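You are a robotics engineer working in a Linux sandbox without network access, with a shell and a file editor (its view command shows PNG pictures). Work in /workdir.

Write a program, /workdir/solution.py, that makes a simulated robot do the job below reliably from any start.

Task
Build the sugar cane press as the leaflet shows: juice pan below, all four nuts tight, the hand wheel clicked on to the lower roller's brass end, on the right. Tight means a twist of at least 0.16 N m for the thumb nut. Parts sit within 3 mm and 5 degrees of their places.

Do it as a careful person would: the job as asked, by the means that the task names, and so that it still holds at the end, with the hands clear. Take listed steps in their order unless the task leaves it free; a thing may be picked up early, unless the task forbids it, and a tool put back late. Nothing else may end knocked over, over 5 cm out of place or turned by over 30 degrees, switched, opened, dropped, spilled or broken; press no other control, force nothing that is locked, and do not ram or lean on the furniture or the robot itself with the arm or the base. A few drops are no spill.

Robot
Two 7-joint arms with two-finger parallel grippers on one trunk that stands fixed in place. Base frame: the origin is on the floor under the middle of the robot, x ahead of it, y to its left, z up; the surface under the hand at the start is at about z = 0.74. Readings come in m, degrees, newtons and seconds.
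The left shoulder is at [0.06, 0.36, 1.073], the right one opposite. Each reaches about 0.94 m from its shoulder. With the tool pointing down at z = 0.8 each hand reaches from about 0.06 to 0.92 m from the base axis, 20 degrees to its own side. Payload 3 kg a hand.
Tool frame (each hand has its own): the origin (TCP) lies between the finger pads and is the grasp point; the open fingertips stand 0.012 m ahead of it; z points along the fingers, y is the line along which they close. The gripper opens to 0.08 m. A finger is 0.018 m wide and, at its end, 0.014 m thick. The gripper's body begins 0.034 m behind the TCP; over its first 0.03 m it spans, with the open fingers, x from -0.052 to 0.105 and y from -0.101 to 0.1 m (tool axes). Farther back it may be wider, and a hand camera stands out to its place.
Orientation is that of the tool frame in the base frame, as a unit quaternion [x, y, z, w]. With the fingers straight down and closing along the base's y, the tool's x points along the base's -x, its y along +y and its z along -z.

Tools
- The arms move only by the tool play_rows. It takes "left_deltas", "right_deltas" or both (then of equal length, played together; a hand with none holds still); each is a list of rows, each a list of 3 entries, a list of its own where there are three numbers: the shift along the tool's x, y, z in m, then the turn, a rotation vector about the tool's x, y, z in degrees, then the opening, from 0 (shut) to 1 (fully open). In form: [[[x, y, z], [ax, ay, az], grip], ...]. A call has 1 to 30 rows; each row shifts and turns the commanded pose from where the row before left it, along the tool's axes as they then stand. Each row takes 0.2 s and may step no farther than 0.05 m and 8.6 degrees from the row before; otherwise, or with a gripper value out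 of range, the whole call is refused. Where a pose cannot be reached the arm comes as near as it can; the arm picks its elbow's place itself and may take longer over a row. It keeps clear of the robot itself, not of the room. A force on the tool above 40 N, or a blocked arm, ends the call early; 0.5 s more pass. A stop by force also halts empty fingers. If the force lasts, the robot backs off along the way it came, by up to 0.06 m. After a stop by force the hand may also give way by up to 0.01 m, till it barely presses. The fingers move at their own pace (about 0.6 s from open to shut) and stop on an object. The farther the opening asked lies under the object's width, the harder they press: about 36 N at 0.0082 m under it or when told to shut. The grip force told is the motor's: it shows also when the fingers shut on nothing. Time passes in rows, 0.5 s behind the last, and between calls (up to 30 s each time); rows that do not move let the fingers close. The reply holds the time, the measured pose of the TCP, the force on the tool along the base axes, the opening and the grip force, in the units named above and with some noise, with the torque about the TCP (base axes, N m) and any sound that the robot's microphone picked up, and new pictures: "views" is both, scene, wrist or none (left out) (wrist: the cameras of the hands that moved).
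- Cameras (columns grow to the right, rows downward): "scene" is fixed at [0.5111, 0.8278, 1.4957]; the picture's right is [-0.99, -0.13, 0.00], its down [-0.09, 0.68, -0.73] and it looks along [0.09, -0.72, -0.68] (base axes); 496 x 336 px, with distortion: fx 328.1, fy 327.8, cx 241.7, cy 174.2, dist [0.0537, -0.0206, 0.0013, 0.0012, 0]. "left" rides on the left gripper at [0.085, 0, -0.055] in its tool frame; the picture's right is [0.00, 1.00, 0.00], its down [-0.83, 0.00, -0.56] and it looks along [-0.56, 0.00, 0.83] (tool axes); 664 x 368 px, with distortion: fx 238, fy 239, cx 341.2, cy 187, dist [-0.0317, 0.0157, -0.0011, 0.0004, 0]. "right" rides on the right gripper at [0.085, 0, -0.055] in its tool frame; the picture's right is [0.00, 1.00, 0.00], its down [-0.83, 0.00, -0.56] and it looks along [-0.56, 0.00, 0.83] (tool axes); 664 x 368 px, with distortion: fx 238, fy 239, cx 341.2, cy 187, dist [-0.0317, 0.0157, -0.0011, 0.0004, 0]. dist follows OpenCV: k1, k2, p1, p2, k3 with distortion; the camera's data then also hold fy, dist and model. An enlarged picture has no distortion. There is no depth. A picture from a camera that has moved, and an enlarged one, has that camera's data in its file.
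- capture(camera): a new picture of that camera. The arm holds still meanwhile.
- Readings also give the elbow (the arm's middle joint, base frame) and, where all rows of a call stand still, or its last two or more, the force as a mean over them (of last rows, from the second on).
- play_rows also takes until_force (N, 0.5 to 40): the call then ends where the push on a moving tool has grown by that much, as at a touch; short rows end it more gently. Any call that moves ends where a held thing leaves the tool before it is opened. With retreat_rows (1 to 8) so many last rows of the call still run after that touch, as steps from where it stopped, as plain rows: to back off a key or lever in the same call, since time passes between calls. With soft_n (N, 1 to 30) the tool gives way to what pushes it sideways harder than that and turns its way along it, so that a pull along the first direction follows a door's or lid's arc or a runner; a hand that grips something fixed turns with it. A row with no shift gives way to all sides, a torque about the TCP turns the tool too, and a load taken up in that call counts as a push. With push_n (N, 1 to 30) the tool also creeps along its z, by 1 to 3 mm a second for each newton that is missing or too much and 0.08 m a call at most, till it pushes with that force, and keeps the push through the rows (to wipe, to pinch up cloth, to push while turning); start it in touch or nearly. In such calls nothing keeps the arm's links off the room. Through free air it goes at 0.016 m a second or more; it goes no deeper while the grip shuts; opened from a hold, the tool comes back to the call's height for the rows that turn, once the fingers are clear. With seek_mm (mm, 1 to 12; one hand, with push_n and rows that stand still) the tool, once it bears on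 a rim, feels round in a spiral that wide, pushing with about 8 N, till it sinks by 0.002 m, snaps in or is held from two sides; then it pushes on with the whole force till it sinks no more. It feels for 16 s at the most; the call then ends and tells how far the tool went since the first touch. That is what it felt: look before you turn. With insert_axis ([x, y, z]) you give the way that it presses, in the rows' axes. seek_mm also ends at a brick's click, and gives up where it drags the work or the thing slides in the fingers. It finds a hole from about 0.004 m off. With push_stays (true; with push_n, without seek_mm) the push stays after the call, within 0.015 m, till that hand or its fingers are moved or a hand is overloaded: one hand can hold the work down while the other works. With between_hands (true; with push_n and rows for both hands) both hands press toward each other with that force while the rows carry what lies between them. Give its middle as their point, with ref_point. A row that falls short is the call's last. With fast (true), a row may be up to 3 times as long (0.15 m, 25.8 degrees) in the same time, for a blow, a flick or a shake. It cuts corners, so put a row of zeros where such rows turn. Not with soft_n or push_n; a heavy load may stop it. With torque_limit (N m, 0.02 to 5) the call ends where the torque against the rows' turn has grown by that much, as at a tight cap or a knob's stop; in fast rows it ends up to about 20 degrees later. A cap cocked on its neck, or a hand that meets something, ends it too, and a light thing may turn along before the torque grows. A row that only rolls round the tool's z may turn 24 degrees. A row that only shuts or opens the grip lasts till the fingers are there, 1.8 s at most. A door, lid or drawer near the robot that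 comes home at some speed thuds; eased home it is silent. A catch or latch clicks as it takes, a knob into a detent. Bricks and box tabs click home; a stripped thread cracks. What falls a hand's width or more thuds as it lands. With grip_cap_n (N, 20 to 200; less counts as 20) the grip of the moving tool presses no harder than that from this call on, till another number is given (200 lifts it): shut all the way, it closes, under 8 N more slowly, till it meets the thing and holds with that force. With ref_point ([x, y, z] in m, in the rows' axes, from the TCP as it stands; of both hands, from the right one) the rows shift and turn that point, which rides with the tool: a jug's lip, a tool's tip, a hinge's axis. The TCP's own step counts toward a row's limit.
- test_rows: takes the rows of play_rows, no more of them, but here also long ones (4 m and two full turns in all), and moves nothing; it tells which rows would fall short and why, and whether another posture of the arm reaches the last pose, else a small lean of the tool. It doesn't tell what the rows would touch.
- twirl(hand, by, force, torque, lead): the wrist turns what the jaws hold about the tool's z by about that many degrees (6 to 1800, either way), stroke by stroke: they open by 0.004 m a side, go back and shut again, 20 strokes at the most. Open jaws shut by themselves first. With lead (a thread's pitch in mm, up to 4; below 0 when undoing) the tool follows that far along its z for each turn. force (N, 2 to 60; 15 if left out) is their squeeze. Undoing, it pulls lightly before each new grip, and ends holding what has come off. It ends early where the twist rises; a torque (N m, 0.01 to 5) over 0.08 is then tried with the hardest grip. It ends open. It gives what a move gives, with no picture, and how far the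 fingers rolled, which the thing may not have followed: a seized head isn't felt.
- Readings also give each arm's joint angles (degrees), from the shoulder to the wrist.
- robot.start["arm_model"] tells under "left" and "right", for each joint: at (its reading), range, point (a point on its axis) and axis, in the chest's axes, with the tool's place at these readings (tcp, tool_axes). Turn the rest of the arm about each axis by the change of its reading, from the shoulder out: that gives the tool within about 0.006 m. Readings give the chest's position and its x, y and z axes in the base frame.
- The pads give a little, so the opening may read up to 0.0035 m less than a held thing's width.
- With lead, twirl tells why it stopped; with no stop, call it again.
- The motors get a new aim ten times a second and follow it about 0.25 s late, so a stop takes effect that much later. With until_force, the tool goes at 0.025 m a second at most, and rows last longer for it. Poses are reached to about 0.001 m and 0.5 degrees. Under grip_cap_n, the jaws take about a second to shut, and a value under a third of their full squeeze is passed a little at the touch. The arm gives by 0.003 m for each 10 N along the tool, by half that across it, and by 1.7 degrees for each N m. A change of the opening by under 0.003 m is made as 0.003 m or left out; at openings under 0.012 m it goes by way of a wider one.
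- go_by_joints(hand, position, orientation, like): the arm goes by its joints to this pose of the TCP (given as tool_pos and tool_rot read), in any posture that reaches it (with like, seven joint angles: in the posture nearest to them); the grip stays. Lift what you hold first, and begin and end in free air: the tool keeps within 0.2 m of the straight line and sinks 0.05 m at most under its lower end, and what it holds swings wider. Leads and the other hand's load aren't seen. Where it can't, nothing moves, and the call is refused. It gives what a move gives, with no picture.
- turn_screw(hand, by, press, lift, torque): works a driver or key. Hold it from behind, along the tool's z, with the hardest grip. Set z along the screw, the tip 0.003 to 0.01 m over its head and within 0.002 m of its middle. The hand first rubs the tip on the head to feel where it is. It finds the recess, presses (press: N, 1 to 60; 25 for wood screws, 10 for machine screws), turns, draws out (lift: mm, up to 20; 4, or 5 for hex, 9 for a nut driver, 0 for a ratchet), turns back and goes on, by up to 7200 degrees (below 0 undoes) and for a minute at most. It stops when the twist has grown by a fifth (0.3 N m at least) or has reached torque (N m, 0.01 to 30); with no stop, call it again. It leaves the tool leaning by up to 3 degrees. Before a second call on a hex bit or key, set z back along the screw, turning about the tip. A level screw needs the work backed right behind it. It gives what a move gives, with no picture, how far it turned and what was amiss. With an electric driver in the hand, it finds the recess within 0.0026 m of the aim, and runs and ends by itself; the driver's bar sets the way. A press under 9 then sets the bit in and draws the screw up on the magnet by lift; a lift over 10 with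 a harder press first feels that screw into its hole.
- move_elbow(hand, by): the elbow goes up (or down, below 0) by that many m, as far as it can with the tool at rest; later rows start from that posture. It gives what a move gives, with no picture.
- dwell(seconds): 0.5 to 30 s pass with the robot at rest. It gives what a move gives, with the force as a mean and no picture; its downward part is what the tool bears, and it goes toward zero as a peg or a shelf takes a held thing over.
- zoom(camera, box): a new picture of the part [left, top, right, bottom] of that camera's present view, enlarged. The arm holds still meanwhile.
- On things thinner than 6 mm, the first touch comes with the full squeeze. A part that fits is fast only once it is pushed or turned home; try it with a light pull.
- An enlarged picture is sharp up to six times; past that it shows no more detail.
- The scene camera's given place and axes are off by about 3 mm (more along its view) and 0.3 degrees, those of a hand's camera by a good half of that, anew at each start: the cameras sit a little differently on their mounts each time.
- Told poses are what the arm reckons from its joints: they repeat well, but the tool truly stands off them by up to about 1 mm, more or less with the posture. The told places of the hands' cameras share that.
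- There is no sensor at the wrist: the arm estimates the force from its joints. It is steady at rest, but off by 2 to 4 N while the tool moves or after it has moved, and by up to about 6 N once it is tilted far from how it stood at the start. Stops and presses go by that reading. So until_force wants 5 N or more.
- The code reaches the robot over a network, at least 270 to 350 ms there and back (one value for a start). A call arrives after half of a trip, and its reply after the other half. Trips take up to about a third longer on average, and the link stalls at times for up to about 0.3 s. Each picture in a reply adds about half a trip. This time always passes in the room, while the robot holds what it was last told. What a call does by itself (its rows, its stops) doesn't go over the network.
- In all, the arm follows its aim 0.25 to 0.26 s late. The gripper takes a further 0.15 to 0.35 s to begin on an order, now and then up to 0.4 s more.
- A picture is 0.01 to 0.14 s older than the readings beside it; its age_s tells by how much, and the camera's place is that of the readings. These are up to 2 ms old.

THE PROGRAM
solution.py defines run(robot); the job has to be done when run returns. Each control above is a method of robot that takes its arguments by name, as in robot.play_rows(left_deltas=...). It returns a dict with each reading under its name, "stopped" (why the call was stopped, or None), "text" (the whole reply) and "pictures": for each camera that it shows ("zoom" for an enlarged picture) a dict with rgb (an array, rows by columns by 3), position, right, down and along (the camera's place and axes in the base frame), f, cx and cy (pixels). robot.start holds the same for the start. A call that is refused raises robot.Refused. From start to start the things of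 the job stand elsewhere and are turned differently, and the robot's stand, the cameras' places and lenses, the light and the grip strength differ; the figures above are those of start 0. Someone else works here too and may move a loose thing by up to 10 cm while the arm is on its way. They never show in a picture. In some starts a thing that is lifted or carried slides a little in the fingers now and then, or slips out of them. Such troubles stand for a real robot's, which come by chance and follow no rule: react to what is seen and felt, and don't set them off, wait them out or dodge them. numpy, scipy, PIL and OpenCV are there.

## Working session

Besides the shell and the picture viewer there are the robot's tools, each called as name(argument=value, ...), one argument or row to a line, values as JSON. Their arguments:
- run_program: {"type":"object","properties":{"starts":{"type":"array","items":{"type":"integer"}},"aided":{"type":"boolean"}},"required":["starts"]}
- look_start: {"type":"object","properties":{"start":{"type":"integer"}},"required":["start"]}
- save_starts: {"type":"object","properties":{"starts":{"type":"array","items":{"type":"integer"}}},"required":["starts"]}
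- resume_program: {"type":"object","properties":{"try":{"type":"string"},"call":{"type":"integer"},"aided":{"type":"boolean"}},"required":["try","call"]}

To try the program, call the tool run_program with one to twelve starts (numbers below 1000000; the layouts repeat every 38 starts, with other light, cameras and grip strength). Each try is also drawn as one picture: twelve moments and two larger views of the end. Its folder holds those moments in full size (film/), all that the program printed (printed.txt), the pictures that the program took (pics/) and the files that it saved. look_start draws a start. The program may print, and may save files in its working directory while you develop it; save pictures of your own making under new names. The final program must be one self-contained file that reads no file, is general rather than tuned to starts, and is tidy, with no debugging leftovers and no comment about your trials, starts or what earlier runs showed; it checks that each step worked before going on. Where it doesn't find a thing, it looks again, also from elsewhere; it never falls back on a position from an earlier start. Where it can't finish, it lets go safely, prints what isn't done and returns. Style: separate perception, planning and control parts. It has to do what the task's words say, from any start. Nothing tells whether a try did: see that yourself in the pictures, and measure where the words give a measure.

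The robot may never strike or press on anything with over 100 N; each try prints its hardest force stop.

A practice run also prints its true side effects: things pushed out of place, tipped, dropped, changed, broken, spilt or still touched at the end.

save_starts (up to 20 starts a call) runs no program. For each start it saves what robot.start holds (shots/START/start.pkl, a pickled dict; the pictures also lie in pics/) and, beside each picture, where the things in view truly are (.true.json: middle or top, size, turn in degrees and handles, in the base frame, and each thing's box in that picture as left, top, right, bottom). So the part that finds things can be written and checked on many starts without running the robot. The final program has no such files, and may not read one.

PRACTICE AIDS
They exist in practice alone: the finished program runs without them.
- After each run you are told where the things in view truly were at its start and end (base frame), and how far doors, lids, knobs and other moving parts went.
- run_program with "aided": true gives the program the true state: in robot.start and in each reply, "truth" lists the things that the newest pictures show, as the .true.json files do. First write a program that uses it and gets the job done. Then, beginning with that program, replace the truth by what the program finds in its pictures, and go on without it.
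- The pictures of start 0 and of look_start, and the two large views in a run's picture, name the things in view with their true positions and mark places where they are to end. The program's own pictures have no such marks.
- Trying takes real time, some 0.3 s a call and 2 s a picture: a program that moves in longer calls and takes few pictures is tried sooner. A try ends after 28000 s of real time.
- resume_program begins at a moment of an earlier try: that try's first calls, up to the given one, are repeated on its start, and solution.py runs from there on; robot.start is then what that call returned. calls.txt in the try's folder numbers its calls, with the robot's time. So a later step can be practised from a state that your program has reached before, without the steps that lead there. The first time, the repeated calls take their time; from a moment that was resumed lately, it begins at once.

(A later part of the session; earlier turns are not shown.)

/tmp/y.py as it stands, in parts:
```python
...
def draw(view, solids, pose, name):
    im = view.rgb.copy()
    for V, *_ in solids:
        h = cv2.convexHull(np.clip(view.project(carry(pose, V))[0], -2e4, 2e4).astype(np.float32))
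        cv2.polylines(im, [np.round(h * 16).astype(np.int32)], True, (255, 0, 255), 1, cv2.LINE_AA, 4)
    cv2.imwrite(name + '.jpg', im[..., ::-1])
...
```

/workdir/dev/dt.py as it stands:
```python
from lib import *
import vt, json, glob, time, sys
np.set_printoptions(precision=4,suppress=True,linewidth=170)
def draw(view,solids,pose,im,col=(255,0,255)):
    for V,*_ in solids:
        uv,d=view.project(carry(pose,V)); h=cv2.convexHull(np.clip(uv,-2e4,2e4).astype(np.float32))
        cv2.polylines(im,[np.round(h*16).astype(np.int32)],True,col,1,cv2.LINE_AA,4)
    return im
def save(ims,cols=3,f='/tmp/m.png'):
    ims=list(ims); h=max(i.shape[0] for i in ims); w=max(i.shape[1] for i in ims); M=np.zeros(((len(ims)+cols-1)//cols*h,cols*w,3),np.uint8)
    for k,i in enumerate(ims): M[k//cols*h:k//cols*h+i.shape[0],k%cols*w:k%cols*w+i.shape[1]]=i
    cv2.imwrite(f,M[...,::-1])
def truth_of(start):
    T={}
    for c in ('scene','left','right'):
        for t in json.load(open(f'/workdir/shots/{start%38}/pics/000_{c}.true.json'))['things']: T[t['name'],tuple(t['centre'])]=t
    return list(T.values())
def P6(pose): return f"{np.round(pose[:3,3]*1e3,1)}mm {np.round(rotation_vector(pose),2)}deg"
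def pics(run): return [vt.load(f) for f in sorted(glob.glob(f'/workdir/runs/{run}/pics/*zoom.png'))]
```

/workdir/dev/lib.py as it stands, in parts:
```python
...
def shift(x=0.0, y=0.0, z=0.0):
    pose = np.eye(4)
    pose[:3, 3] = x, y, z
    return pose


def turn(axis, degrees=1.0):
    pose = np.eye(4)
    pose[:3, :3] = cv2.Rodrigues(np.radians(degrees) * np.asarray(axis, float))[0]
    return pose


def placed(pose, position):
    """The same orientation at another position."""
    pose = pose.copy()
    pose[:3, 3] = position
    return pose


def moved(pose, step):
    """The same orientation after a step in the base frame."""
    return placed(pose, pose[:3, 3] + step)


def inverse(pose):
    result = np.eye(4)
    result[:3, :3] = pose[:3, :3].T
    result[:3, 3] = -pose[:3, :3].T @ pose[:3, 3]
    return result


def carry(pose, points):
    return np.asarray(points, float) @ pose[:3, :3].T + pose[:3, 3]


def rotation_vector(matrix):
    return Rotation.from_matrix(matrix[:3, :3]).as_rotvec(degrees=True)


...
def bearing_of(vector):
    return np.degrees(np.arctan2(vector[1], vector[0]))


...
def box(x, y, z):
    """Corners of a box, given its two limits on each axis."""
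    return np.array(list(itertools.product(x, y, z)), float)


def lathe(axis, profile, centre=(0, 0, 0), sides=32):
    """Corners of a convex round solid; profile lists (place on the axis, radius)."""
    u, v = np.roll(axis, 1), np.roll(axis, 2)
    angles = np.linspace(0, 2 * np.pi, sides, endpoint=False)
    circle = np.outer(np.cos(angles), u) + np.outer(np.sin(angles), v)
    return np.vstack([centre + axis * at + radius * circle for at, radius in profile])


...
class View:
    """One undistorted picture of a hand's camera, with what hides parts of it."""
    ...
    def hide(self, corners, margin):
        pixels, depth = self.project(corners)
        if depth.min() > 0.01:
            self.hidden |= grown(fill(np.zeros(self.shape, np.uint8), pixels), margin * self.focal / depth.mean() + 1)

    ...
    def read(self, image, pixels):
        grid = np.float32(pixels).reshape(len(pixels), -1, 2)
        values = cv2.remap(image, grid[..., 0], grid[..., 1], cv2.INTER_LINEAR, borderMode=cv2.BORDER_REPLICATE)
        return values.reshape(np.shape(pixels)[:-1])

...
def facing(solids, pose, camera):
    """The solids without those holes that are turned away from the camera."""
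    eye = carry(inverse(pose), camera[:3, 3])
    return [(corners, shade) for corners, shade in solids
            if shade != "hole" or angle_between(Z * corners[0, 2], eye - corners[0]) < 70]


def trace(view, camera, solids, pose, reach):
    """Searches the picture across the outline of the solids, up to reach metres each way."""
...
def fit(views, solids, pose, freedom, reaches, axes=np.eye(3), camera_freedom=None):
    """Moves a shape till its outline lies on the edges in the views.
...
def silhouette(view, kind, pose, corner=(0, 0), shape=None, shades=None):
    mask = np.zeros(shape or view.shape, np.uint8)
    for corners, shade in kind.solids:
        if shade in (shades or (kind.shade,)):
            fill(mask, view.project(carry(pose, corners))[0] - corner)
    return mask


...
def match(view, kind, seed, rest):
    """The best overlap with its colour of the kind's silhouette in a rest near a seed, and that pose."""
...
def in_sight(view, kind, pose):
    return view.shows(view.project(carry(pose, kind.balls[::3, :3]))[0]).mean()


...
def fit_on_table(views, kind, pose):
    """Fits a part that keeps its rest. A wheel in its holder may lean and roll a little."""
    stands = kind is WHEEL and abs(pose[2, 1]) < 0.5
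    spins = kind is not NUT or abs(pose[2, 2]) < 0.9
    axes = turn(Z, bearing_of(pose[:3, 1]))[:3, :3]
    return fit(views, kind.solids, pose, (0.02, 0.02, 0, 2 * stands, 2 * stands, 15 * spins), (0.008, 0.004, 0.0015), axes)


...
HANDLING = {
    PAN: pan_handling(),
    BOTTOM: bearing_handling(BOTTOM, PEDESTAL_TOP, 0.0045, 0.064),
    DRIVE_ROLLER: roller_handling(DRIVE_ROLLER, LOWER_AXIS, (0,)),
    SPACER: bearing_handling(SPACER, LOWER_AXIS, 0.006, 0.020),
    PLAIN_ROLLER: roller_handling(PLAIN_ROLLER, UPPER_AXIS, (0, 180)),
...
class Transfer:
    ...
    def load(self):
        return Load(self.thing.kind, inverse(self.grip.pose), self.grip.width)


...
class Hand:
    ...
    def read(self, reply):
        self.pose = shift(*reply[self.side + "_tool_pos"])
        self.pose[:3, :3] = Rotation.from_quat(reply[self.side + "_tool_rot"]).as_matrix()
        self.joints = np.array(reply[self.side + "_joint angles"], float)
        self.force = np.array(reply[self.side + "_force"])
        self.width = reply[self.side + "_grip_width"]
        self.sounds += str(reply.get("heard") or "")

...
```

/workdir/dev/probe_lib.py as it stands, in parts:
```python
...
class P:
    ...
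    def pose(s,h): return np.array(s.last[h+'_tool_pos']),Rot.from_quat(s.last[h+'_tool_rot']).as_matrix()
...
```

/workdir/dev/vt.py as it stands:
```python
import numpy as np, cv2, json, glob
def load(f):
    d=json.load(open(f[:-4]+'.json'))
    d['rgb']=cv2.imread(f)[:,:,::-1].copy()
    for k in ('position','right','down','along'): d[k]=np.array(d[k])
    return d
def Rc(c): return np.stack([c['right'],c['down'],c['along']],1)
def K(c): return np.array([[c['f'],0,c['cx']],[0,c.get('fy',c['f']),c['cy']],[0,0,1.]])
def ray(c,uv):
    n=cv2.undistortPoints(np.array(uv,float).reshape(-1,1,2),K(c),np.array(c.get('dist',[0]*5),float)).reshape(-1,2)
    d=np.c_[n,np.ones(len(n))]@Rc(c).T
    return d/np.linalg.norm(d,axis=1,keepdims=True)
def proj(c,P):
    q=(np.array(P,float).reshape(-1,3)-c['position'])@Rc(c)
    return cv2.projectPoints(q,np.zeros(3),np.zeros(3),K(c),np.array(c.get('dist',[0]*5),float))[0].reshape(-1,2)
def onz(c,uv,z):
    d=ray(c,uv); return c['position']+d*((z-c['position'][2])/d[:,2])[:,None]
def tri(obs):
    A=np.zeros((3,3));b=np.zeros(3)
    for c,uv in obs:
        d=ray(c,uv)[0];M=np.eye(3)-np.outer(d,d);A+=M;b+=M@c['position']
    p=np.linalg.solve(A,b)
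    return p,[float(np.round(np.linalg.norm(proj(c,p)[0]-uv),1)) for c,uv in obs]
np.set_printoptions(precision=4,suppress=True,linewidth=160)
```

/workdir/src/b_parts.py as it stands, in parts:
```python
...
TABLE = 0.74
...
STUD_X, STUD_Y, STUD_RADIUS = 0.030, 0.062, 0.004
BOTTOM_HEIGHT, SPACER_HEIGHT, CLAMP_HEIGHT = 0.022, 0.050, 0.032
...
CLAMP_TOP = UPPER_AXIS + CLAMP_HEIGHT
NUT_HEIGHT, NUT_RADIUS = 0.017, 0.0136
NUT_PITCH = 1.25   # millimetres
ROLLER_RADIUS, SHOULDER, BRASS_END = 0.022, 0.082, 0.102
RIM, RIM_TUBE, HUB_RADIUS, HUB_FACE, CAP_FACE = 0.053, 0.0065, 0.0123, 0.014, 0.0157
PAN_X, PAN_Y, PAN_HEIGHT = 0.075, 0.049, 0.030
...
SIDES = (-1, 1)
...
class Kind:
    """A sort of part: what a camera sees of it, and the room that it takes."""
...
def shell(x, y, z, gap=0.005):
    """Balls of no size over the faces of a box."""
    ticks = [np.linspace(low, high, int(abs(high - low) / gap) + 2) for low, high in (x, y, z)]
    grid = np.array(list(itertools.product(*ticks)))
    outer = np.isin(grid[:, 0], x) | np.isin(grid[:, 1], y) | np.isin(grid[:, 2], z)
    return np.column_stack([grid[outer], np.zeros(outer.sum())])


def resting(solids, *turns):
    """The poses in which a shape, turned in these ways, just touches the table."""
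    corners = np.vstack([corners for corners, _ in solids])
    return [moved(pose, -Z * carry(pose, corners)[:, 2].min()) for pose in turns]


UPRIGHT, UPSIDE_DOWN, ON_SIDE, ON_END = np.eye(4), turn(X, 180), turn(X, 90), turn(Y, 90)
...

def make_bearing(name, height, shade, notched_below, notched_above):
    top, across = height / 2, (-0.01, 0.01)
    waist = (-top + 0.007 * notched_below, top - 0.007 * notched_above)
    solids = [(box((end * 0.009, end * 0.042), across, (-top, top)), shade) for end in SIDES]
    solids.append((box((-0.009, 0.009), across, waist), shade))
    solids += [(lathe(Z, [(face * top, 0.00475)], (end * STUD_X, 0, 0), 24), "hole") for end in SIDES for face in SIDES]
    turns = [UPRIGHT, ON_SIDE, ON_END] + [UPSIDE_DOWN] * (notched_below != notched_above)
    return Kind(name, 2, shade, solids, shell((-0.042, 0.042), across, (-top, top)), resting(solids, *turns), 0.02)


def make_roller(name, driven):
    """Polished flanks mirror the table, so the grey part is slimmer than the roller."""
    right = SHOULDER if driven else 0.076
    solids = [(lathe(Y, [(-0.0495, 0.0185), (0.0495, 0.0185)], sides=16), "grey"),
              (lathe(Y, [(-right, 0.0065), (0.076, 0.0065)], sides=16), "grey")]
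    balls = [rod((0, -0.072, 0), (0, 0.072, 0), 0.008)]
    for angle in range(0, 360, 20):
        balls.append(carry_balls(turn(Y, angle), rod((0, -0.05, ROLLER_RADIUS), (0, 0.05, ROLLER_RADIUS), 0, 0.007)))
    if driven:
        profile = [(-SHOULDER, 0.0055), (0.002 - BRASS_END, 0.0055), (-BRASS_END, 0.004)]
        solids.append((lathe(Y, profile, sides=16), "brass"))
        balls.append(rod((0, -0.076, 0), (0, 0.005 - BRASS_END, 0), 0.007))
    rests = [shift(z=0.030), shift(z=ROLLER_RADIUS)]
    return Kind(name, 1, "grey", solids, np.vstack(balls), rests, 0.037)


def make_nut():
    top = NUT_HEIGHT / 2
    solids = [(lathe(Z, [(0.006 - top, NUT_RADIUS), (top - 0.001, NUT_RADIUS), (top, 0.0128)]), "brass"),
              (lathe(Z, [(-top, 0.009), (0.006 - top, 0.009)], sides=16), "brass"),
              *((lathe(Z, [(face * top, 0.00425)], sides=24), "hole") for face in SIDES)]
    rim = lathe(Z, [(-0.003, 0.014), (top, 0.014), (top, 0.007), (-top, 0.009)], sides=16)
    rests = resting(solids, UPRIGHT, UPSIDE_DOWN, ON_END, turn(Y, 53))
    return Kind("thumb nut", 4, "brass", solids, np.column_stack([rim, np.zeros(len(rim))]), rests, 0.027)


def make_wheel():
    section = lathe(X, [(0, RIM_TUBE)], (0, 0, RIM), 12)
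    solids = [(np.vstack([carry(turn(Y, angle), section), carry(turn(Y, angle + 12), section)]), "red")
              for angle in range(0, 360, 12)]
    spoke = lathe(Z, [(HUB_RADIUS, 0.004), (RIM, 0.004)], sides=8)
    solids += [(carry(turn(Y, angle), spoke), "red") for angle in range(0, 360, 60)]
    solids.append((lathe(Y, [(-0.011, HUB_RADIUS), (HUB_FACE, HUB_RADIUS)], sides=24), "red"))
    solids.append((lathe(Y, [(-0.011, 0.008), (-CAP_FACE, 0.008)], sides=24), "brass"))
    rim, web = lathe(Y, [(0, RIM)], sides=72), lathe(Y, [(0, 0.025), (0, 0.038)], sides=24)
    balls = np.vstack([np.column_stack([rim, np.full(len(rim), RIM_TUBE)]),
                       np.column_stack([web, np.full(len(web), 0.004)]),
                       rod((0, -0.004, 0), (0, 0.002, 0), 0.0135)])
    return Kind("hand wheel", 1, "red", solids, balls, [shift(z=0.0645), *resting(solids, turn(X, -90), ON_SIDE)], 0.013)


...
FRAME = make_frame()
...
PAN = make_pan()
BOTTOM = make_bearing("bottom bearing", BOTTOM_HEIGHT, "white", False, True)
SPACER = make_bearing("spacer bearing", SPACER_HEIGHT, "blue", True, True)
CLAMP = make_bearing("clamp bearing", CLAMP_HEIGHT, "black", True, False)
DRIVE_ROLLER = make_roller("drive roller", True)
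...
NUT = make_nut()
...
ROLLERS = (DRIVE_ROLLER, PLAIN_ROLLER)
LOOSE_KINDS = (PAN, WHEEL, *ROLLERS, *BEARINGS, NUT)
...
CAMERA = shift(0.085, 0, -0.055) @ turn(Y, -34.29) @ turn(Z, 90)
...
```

View /tmp/m.png

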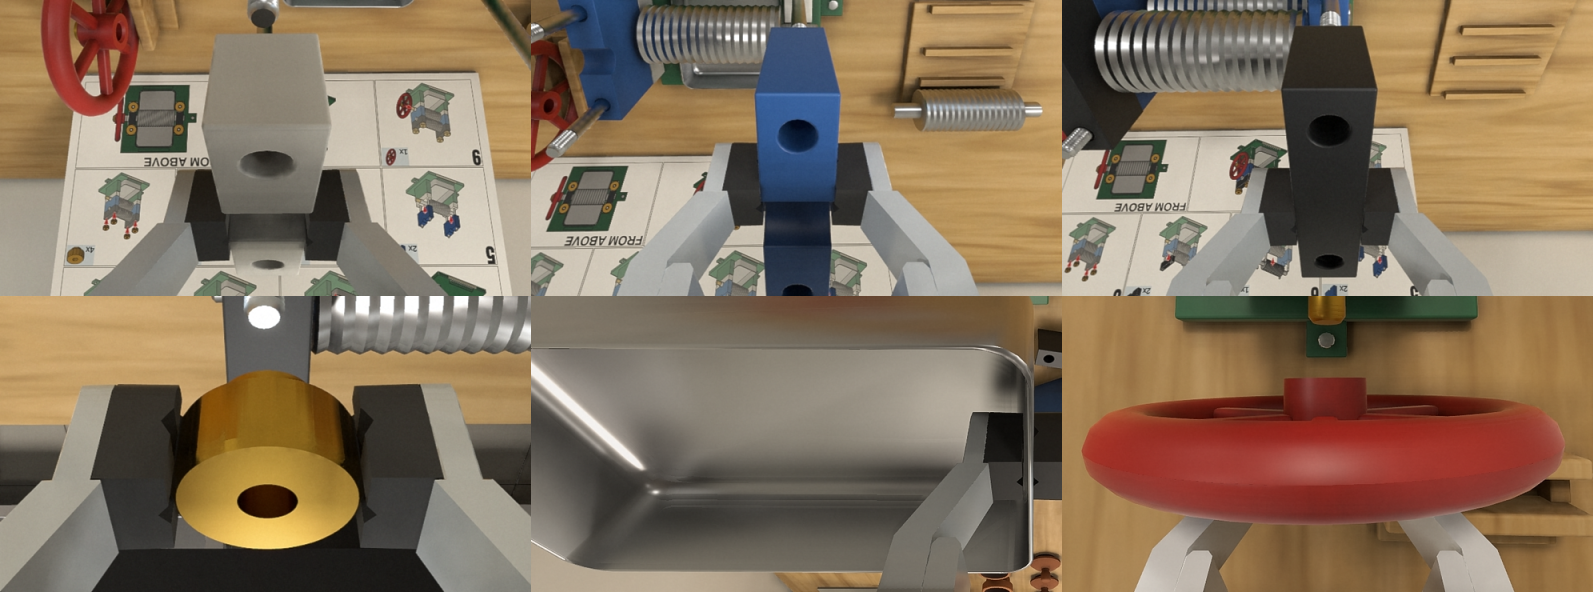

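```bash
cd /workdir/dev; cat > t_bias.py <<'E'
from dt import *
import pickle, re, os
KN={k.name:k for k in LOOSE_KINDS}
C=pickle.load(open('/tmp/cal030.pkl','rb'))
def go(bias):
  rows={}; B=shift(*(CAMERA[:3,:3].T@np.array(bias)*1e-3))
  for run,(R,T,log,cal) in C.items():
    side=None; first=True
    for l in log:
        m=re.match(r'# (\d+) take (\w+)',l)
        if m: side=m[2]; first=True
        m=re.match(r'# (\d+) held',l)
        if m:
            n=int(m[1]); d=pickle.load(open(f'{R}/held_{n:03d}.pkl','rb')); k=KN[d['kind']]
            if k in ROLLERS or not d['truth']: continue
            corr=cal[side]['corr']@B; p0=d['pose']@d['load']; A=d['pose'][:3,:3]; t=np.array(d['truth'][0][0])
            W=turn(Z,bearing_of(A[:,0]))[:3,:3]
            if first:
                v=View(vt.load(T[max(x for x in T if x<n)]),corr,cal[side]['wood'],0.04); z=TABLE+k.rests[0][2,3]
                r=fit_on_table([v],k,placed(p0,(*p0[:2,3],z))); rows.setdefault((k.name[:6],'hover'),[]).append([*((r.pose[:3,3]-t)@W*1e3),0])
            else:
                v=View(vt.load(T[n]),corr,cal[side]['wood'],d['args'][2])
                free={NUT:(0.003,0.0003,0.003,0,2,0)}.get(k,(0.003,0.0005,0.003,0.5,4,0.2))
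                r=fit([v],k.solids,p0,free,(0.006,0.003,0.0015,0.001),axes=A)
                rows.setdefault((k.name[:6],'entry'),[]).append([*((r.pose[:3,3]-t)@W*1e3),(rotation_vector(r.pose@inverse(p0))@A)[1]])
            first=False
  for k,v in sorted(rows.items(),key=lambda kv:kv[0][::-1]): v=np.array(v); print(k,len(v),np.nanmedian(v,0).round(1),(1.48*np.nanmedian(np.abs(v-np.nanmedian(v,0)),0)).round(1))
go(eval(sys.argv[1]))
E
export OMP_NUM_THREADS=1; (python t_bias.py 0,0,0 > /tmp/p0.txt &  python t_bias.py 1.2,0,-1.0 > /tmp/p1.txt; wait); paste /tmp/p0.txt <(cut -d')' -f2 /tmp/p1.txt)
```

```text
('bottom', 'entry') 26 [-0.3  0.  -0.4 -0.1] [1.2 0.7 0.7 0.6]	 26 [ 0.3  0.   0.6 -0. ] [0.9 0.7 1.1 0.6]
('clamp ', 'entry') 20 [-1.1 -0.  -1.2 -0.6] [0.8 0.8 0.4 0.2]	 20 [-0.  -0.  -0.2 -0.6] [0.8 0.8 0.4 0.3]
('hand w', 'entry') 5 [ 1.3 -0.2 -2.3 -0.9] [1.1 0.6 0.5 0.2]	 5 [ 1.5 -0.2 -0.8 -0.9] [1.1 0.6 0.5 0.2]
('juice ', 'entry') 12 [ 2.3  0.4 -0.1 -0.5] [0.6 0.6 0.7 0.4]	 12 [ 2.2  0.4 -0.1 -1.2] [0.6 0.7 0.7 0.4]
('spacer', 'entry') 23 [-1.2  0.  -1.3 -0.7] [0.5 0.8 0.4 0.3]	 23 [-0.3  0.  -0.1 -0.8] [0.8 0.8 0.4 0.3]
('thumb ', 'entry') 41 [-1.7  0.  -1.  -0.8] [0.7 0.8 0.3 0.4]	 41 [-0.6 -0.  -0.1 -0.8] [0.7 0.8 0.4 0.4]
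('bottom', 'hover') 28 [-0.1  0.1  0.   0. ] [0.8 0.7 0.  0. ]	 28 [0.3 0.1 0.  0. ] [0.7 0.7 0.  0. ]
('clamp ', 'hover') 22 [ 0.1 -0.1  0.   0. ] [0.9 0.7 0.  0. ]	 22 [ 0.9 -0.1  0.   0. ] [1.  0.7 0.  0. ]
('hand w', 'hover') 5 [ 2.3 -0.5 -0.5  0. ] [1.2 0.5 0.  0. ]	 5 [ 3.  -0.2 -0.5  0. ] [1.3 0.7 0.  0. ]
('juice ', 'hover') 14 [0.5 0.3 0.  0. ] [0.9 1.3 0.  0. ]	 14 [1.4 0.8 0.  0. ] [0.8 0.9 0.  0. ]
('spacer', 'hover') 24 [ 0.5 -0.1  0.   0. ] [0.5 0.6 0.  0. ]	 24 [ 0.9 -0.1  0.   0. ] [0.7 0.5 0.  0. ]
('thumb ', 'hover') 45 [ 0.3 -0.  -0.5  0. ] [0.6 0.7 0.  0. ]	 45 [ 0.9 -0.  -0.5  0. ] [0.5 0.7 0.  0. ]
```

```bash
cd /workdir/dev; cat > t_bias2.py <<'E'
from dt import *
import pickle, re, os, lib
C=pickle.load(open('/tmp/cal030.pkl','rb')); KN={k.name:k for k in LOOSE_KINDS}
def data(name):
  out=[]
  for run,(R,T,log,cal) in C.items():
    for l in log:
        m=re.match(r'# (\d+) take (\w+)',l)
        if m: side=m[2]; first=True
        m=re.match(r'# (\d+) held '+name,l)
        if m:
            n=int(m[1]); d=pickle.load(open(f'{R}/held_{n:03d}.pkl','rb'))
            if d['truth'] and d['truth'][0][2]<170:
                v=View(vt.load(T[max(x for x in T if x<n) if first else n]),cal[side]['corr'],cal[side]['wood'],0.04 if first else d['args'][2])
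                out.append((first,v,d['pose']@d['load'],d['pose'][:3,:3],np.array(d['truth'][0][0])))
            first=False
  return out
def judge(k,D,tag,off=0*X):
    rows={True:[],False:[]}
    for first,v,p0,A,t in D:
        W=turn(Z,bearing_of(A[:,0]))[:3,:3]
        free=(0.003,0.0003,0.003,0,2,0) if 'nut' in k.name else (0.003,0.0005,0.003,0.5,4,0.2)
        r=fit([v],k.solids,placed(p0,(*p0[:2,3],TABLE+k.rests[0][2,3])),(0.02,0.02,0,2*('wheel' in k.name),0,15),(0.008,0.004,0.0015),axes=p0[:3,:3]) if first else fit([v],k.solids,p0,free,(0.006,0.003,0.0015,0.001),axes=A)
        e=trace(v,v.pose,k.solids,r.pose,0.001)
        rows[first].append([*((carry(r.pose,off)-t)@W*1e3),(rotation_vector(r.pose@inverse(p0))@A)[1],np.median(np.abs(e.miss))*10])
    print(tag,*[np.median(rows[f],0).round(1) for f in (True,False)],(1.48*np.median(np.abs(rows[False]-np.median(rows[False],0)),0)).round(1),flush=True)
def variant(fn,subs,*a):
    import inspect; src=inspect.getsource(fn)
    for o,n in subs: assert o in src,o; src=src.replace(o,str(n))
    g=dict(vars(lib)); exec(src,g); return g[fn.__name__](*a)
if sys.argv[1]=='w':
    D=data('hand wheel')
    for R_,T_,H in ((0.053,0.0065,0.0123),(0.053,0.0062,0.0123),(0.0525,0.0062,0.0123),(0.0525,0.0065,0.0123),(0.053,0.0059,0.012),(0.052,0.0062,0.012)):
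        judge(variant(make_wheel,[('RIM_TUBE',T_),('RIM',R_),('HUB_RADIUS',H)]),D,(R_,T_,H),-Y*0.0008)
    D=data('thumb nut')[:40]
    for R_,H in ((0.0136,0.00425),(0.0134,0.00425),(0.0134,0.0041),(0.0133,0.0041)):
        judge(variant(make_nut,[('0.0128',R_-0.0002),('NUT_RADIUS',R_),('0.00425',H)]),D,(R_,H))
else:
  for name,args in (('spacer bearing',(SPACER_HEIGHT,'blue',1,1)),('clamp bearing',(CLAMP_HEIGHT,'black',1,0)),('bottom bearing',(BOTTOM_HEIGHT,'white',0,1))):
    D=data(name)[:30]
    for w,h,l in ((0.01,0.00475,0.042),(0.0098,0.00475,0.042),(0.0098,0.0046,0.042),(0.0098,0.0046,0.0418)):
        judge(variant(make_bearing,[('(-0.01, 0.01)',(-w,w)),('0.00475',h),('end * 0.042',f'end * {l}')],name,*args),D,(name[:3],w,h,l))
E
export OMP_NUM_THREADS=1; (python t_bias2.py w > /tmp/p0.txt 2>&1 &  python t_bias2.py b > /tmp/p1.txt 2>&1; wait); cat /tmp/p0.txt /tmp/p1.txt
```

```text
(0.053, 0.0065, 0.0123) [ 1.5 -0.6 -0.6  0.3  9.8] [ 0.5 -0.2 -2.2 -0.9 16.4] [1.1 0.6 0.4 0.2 1. ]
(0.053, 0.0062, 0.0123) [ 1.4 -0.4 -0.5 -0.2  8.5] [ 0.6 -0.2 -1.7 -0.7 14.2] [1.1 0.6 0.7 0.3 2. ]
(0.0525, 0.0062, 0.0123) [ 1.4 -0.1 -0.5 -0.4  7.1] [ 0.7 -0.2 -1.  -0.7 15.1] [1.1 0.6 0.6 0.3 0.8]
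(0.0525, 0.0065, 0.0123) [ 1.5 -0.3 -0.5  0.   7.8] [ 0.5 -0.2 -1.3 -0.9 15.5] [1.1 0.6 0.6 0.2 1. ]
(0.053, 0.0059, 0.012) [ 1.4 -0.2 -0.5 -0.6  7.3] [ 0.8 -0.2 -1.2 -0.4 15. ] [1.  0.5 0.5 0.2 0.7]
(0.052, 0.0062, 0.012) [ 1.5  0.  -0.5 -0.5  7.4] [ 0.8 -0.2 -0.2 -0.7 16. ] [1.1 0.6 0.5 0.3 1.4]
(0.0136, 0.00425) [ 0.5  0.2 -0.5 -0.   4. ] [-2.6 -0.6 -1.4  0.2 10.4] [0.7 0.8 0.3 0.4 1.5]
(0.0134, 0.00425) [ 0.5  0.2 -0.5 -0.   4.2] [-2.1 -0.6 -1.1 -0.   9.2] [0.8 0.8 0.3 0.4 2.8]
(0.0134, 0.0041) [ 0.5  0.2 -0.5 -0.   3.8] [-1.9 -0.6 -1.1 -0.2 13.1] [0.9 0.8 0.4 0.4 2.2]
(0.0133, 0.0041) [ 0.6  0.2 -0.5 -0.   4. ] [-1.7 -0.6 -0.9 -0.4 12.4] [0.9 0.8 0.5 0.4 1.7]
('spa', 0.01, 0.00475, 0.042) [ 0.5 -0.3 -0.   0.   6.3] [-1.2 -0.  -1.2 -0.5  5.1] [1.1 0.4 0.5 0.6 0.9]
('spa', 0.0098, 0.00475, 0.042) [ 0.5 -0.3 -0.  -0.   5.5] [-0.7  0.  -0.9 -0.4  3.6] [1.  0.4 0.5 0.4 0.7]
('spa', 0.0098, 0.0046, 0.042) [ 0.3 -0.3 -0.   0.   4.7] [-0.7  0.  -0.9 -0.3  4. ] [1.  0.4 0.4 0.5 0.7]
('spa', 0.0098, 0.0046, 0.0418) [ 0.3 -0.3 -0.   0.   4.6] [-0.6  0.  -0.8 -0.2  3.8] [1.  0.4 0.5 0.5 0.9]
('cla', 0.01, 0.00475, 0.042) [ 0.2 -0.1 -0.   0.   6. ] [-1.1 -0.1 -1.1 -0.5  6.2] [0.7 0.8 0.4 0.2 1. ]
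('cla', 0.0098, 0.00475, 0.042) [ 0.2 -0.1 -0.  -0.   5.5] [-0.5 -0.1 -0.8 -0.3  5.8] [0.6 0.8 0.5 0.2 1.8]
('cla', 0.0098, 0.0046, 0.042) [ 0.3 -0.1 -0.   0.   4.3] [-0.5 -0.1 -0.7 -0.4  5.2] [0.6 0.8 0.6 0.2 1.1]
('cla', 0.0098, 0.0046, 0.0418) [ 0.3 -0.1 -0.  -0.   4.2] [-0.3 -0.1 -0.6 -0.3  4.8] [0.7 0.8 0.5 0.2 1. ]
('bot', 0.01, 0.00475, 0.042) [-0.1  0.  -0.  -0.   6.4] [ 0.1 -0.1 -0.2 -0.1  5.8] [1.1 0.5 0.4 0.9 3.2]
('bot', 0.0098, 0.00475, 0.042) [-0.1  0.  -0.  -0.   8.2] [ 0.3 -0.1 -0.1  0.1 11.3] [1.1 0.5 0.6 1.3 6. ]
('bot', 0.0098, 0.0046, 0.042) [-0.1  0.1 -0.   0.   8.1] [ 0.3 -0.1  0.1  0.5 10. ] [1.1 0.4 0.5 2.1 4. ]
('bot', 0.0098, 0.0046, 0.0418) [-0.1  0.1 -0.   0.   8. ] [ 0.4 -0.1  0.1  0.7 10.1] [1.1 0.4 0.5 1.6 4.6]
```

```bash
cd /workdir/dev; cat > /tmp/t.py <<'E'
import sys; sys.argv=['x','none']; sys.path.insert(0,'/workdir/dev')
src=open('/workdir/dev/t_bias2.py').read(); exec(src[:src.index("if sys.argv[1]=='w'")])
_vi=View.__init__
def vi(s,p,*a): _vi(s,p,*a); s.rgb=p['rgb']
View.__init__=vi
D=[d for d in data('thumb nut') if not d[0]][::7]; ims=[]
for first,v,p0,A,t in D[:6]:
    r=fit([v],NUT.solids,p0,(0.003,0.0003,0.003,0,2,0),(0.006,0.003,0.0015,0.001),axes=A); im=v.rgb.copy(); draw(v,facing(NUT.solids,r.pose,v.pose),r.pose,im)
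    e=trace(v,v.pose,NUT.solids,r.pose,0.001)
    for p in e.pixels[np.isfinite(e.miss)]: cv2.circle(im,tuple(p.astype(int)),1,(0,255,0),-1)
    ims.append(im[40:,130:540])
save(ims)
E
OMP_NUM_THREADS=1 python /tmp/t.py
```

```text
(no output)
```

View /tmp/m.png

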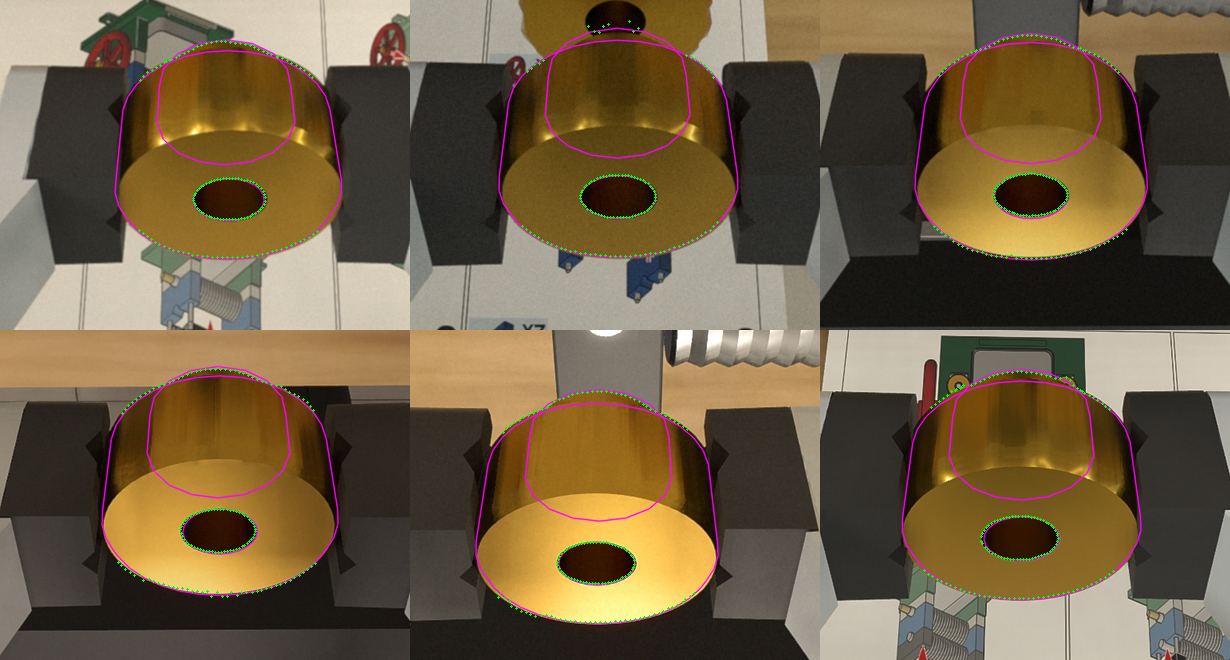

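```bash
cd /workdir/dev; cat > /tmp/t.py <<'E'
import sys; sys.path.insert(0,'/workdir/dev')
src=open('/workdir/dev/t_bias2.py').read(); exec(src[:src.index("if sys.argv[1]=='w'")])
D=data('thumb nut'); D=[d for d in D if d[0]][::4]+[d for d in D if not d[0]][::2]
for R_,H,lo,c,hh in eval(sys.argv[1]):
    judge(variant(make_nut,[('0.0128',R_-0.0002),('NUT_RADIUS',R_),('0.00425',H),('0.006 - top',f'{lo} - top'),('(-top, 0.009), (0',f'(-top, {c}), (0'),('NUT_HEIGHT',hh)]),D,(R_,H,lo,c,hh))
E
export OMP_NUM_THREADS=1; (python /tmp/t.py "[(0.0133,0.00425,0.005,0.009,0.017),(0.0131,0.00425,0.005,0.009,0.017),(0.0131,0.00425,0.005,0.0085,0.017)]" > /tmp/p0.txt 2>&1 &  python /tmp/t.py "[(0.0133,0.00425,0.005,0.0085,0.017),(0.0131,0.0042,0.005,0.008,0.017),(0.0131,0.0042,0.0045,0.0085,0.0165)]" > /tmp/p1.txt 2>&1; wait); cat /tmp/p0.txt /tmp/p1.txt
```

```text
(0.0133, 0.00425, 0.005, 0.009, 0.017) [ 0.  -0.2 -0.5  0.   4.3] [-2.5 -0.2 -1.6 -0.3  5.6] [0.7 0.8 0.3 0.3 1.2]
(0.0131, 0.00425, 0.005, 0.009, 0.017) [ 0.1 -0.2 -0.5 -0.   5.7] [-2.  -0.2 -1.3 -0.6  6.5] [0.7 0.8 0.2 0.3 1. ]
(0.0131, 0.00425, 0.005, 0.0085, 0.017) [ 0.  -0.2 -0.5  0.   5.7] [-1.2 -0.2 -0.8 -0.2  5.2] [0.7 0.8 0.3 0.3 1.5]
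(0.0133, 0.00425, 0.005, 0.0085, 0.017) [ 0.  -0.2 -0.5 -0.   4.2] [-1.7 -0.2 -1.1  0.2  6.1] [0.7 0.8 0.3 0.3 1.7]
(0.0131, 0.0042, 0.005, 0.008, 0.017) [ 0.1 -0.2 -0.5 -0.   5.5] [-0.3 -0.2 -0.3  0.2  6.6] [1.  0.7 0.3 0.2 1.5]
(0.0131, 0.0042, 0.0045, 0.0085, 0.0165) [-0.3 -0.2 -0.8 -0.   5.3] [-0.3 -0.2 -0.   0.2  6.7] [0.9 0.7 0.3 0.3 1.9]
```

```bash
cd /workdir; python - <<'E'
p='src/b_parts.py'; s=open(p).read()
old=s[s.index('def make_bearing'):s.index('def make_roller')]
new='''def make_bearing(name, height, shade, notched_below, notched_above):
    top, bleed = height / 2, 0 if shade == "white" else 0.00025   # light eats into the outline of a dark part
    across, waist = (bleed - 0.01, 0.01 - bleed), (-top + 0.007 * notched_below, top - 0.007 * notched_above)
    solids = [(box((end * 0.009, end * (0.042 - bleed)), across, (-top, top)), shade) for end in SIDES]
    solids.append((box((-0.009, 0.009), across, waist), shade))
    solids += [(lathe(Z, [(face * top, 0.00475 - bleed / 2)], (end * STUD_X, 0, 0), 24), "hole") for end in SIDES for face in SIDES]
    turns = [UPRIGHT, ON_SIDE, ON_END] + [UPSIDE_DOWN] * (notched_below != notched_above)
    return Kind(name, 2, shade, solids, shell((-0.042, 0.042), (-0.01, 0.01), (-top, top)), resting(solids, *turns), 0.02)


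'''
s=s.replace(old,new)
s=s.replace('''    solids = [(lathe(Z, [(0.006 - top, NUT_RADIUS), (top - 0.001, NUT_RADIUS), (top, 0.0128)]), "brass"),
              (lathe(Z, [(-top, 0.009), (0.006 - top, 0.009)], sides=16), "brass"),
              *((lathe(Z, [(face * top, 0.00425)], sides=24), "hole") for face in SIDES)]''','''    solids = [(lathe(Z, [(0.005 - top, 0.0131), (top, 0.0131)]), "brass"),
              (lathe(Z, [(-top, 0.0081), (0.005 - top, 0.0081)], sides=16), "brass"),
              *((lathe(Z, [(face * top, 0.0042)], sides=24), "hole") for face in SIDES)]''')
s=s.replace("turn(Y, 53))","turn(Y, 45))")
s=s.replace("RIM, RIM_TUBE, HUB_RADIUS, HUB_FACE, CAP_FACE = 0.053, 0.0065,","RIM, RIM_TUBE, HUB_RADIUS, HUB_FACE, CAP_FACE = 0.0523, 0.0062,")
s=s.replace("np.full(len(rim), RIM_TUBE)","np.full(len(rim), RIM_TUBE + 0.0007)")
open(p,'w').write(s)
E
cat src/[a-e]_*.py > dev/lib.py; cd dev; cat > t_seat.py <<'E'
# how well does a picture after the release tell that a part is in its seat?
from dt import *
import pickle, re, os
C=pickle.load(open('/tmp/cal030.pkl','rb')); KN={k.name:k for k in LOOSE_KINDS}; rows={}; ims=[]
_vi=View.__init__
def vi(s,p,*a): _vi(s,p,*a); s.rgb=p['rgb']
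View.__init__=vi
for run,(R,T,log,cal) in C.items():
    for l in log:
        m=re.match(r'# (\d+) take (\w+)',l)
        if m: side=m[2]
        m=re.match(r'# (\d+) installed True (\w+ \w+) cpu \d+ true (.*) \[(.*)\]$',l)
        if m:
            n=int(m[1]); k=KN[m[2]]; tru=eval(m[3]); c=cal[side]; near=np.array(m[4].split(),float)
            seat=min((c['frame']@s for s in HANDLING[k].seats),key=lambda p:np.linalg.norm(p[:3,3]-near))
            v=View(vt.load(T[n]),c['corr'],c['wood'],0.012 if k is PAN else 0.03)
            if k is PAN:
                for cs,sh in FRAME.solids[1:]:
                    if cs[:,2].max()>0.02: v.hide(carry(c['frame'],cs),0.002)
                r=fit([v],k.solids,seat,(0.004,0.003,0,0,0,3),(0.006,0.003,0.0015,0.001))
                print(run,((r.pose-seat)[:3,3]*1e3).round(1),round(bearing_of(r.pose[:3,0]),1),((tru[0][0]-seat[:3,3])*1e3).round(1),tru[0][1],round(r.score,2))
                if len(ims)<3: ims.append(draw(v,k.solids,r.pose,v.rgb.copy()))
            else:
                e=[]
                for up in (0,0.015,0.04):
                    p=moved(seat,Z*up); m_=silhouette(v,k,p)*(1-v.hidden)>0
                    e+=[v.shades[k.shade][m_].mean() if m_.any() else np.nan, fit([v],k.solids,p,(0.001,0.001,0.001,0,0,0),(0.002,0.001)).score]
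                rows.setdefault(k.name,[]).append(e+[in_sight(v,k,seat)])
                if run.endswith('107') and len(rows[k.name])%2==1 and len(ims)<12: ims.append(draw(v,facing(k.solids,seat,v.pose),seat,v.rgb.copy()))
for k,v in rows.items(): v=np.array(v); print(k,len(v),'min',np.nanmin(v,0).round(2),'med',np.nanmedian(v,0).round(2),'min diff',(v[:,1]-v[:,[3,5]].max(1)).min().round(2))
save([cv2.resize(i,None,fx=.7,fy=.7) for i in ims],3)
E
OMP_NUM_THREADS=1 python t_seat.py
```

```text
030_start101 [-1.  -0.2  0. ] 0.8 [-0.1 -1.2  0. ] -90.0 0.59
030_start103 [-0.7  0.5  0. ] -0.4 [-1.3 -0.9  0. ] 90.0 0.63
030_start105 [-0.2  0.3  0. ] -0.0 [-1.3 -0.7  0. ] 90.0 0.63
030_start107 [-0.2 -0.6  0. ] -0.6 [-0.  -0.3  0. ] 90.0 0.56
030_start111 [-0.7  2.   0. ] -0.6 [-0.3  1.8  0. ] 90.0 0.62
030_start112 [-1.7 -0.7  0. ] -0.1 [-0.9  0.6  0. ] -90.0 0.67
030_start45 [-1.6 -2.   0. ] -0.7 [ 0.1 -1.4  0. ] -90.0 0.68
030_start81 [-1.2  0.6  0. ] -0.3 [-1.3 -0.1  0. ] -90.0 0.62
030_start91 [-1.9  0.3  0. ] 0.2 [-0.3  1.   0. ] -90.0 0.61
030_start92 [0.5 2.1 0. ] -0.4 [-0.5  2.7  0. ] 90.0 0.7
030_start95 [-0.5  1.2  0. ] 0.1 [-0.5  0.7  0. ] -90.0 0.62
030_start99 [-1.6  0.5  0. ] -0.1 [-0.8  0.2  0. ] -90.0 0.64
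bottom bearing 23 min [0.79 0.46 0.74 0.33 0.62 0.2  1.  ] med [0.87 0.65 0.81 0.51 0.69 0.31 1.  ] min diff -0.15
drive roller 11 min [0.9  0.2  0.85 0.13 0.77 0.02 1.  ] med [0.92 0.31 0.87 0.22 0.78 0.05 1.  ] min diff -0.05
spacer bearing 21 min [0.77 0.47 0.68 0.31 0.57 0.11 1.  ] med [0.86 0.62 0.77 0.43 0.63 0.26 1.  ] min diff -0.1
plain roller 10 min [0.86 0.17 0.82 0.29 0.7  0.12 0.97] med [0.88 0.3  0.83 0.36 0.75 0.19 1.  ] min diff -0.18
clamp bearing 20 min [0.73 0.43 0.66 0.25 0.54 0.09 1.  ] med [0.8  0.62 0.71 0.37 0.6  0.25 1.  ] min diff 0.1
thumb nut 30 min [0.72 0.76 0.32 0.03 0.   0.   1.  ] med [0.93 0.82 0.5  0.09 0.   0.   1.  ] min diff 0.48
hand wheel 5 min [0.78 0.69 0.6  0.36 0.32 0.02 1.  ] med [0.79 0.73 0.64 0.38 0.33 0.04 1.  ] min diff 0.28
```

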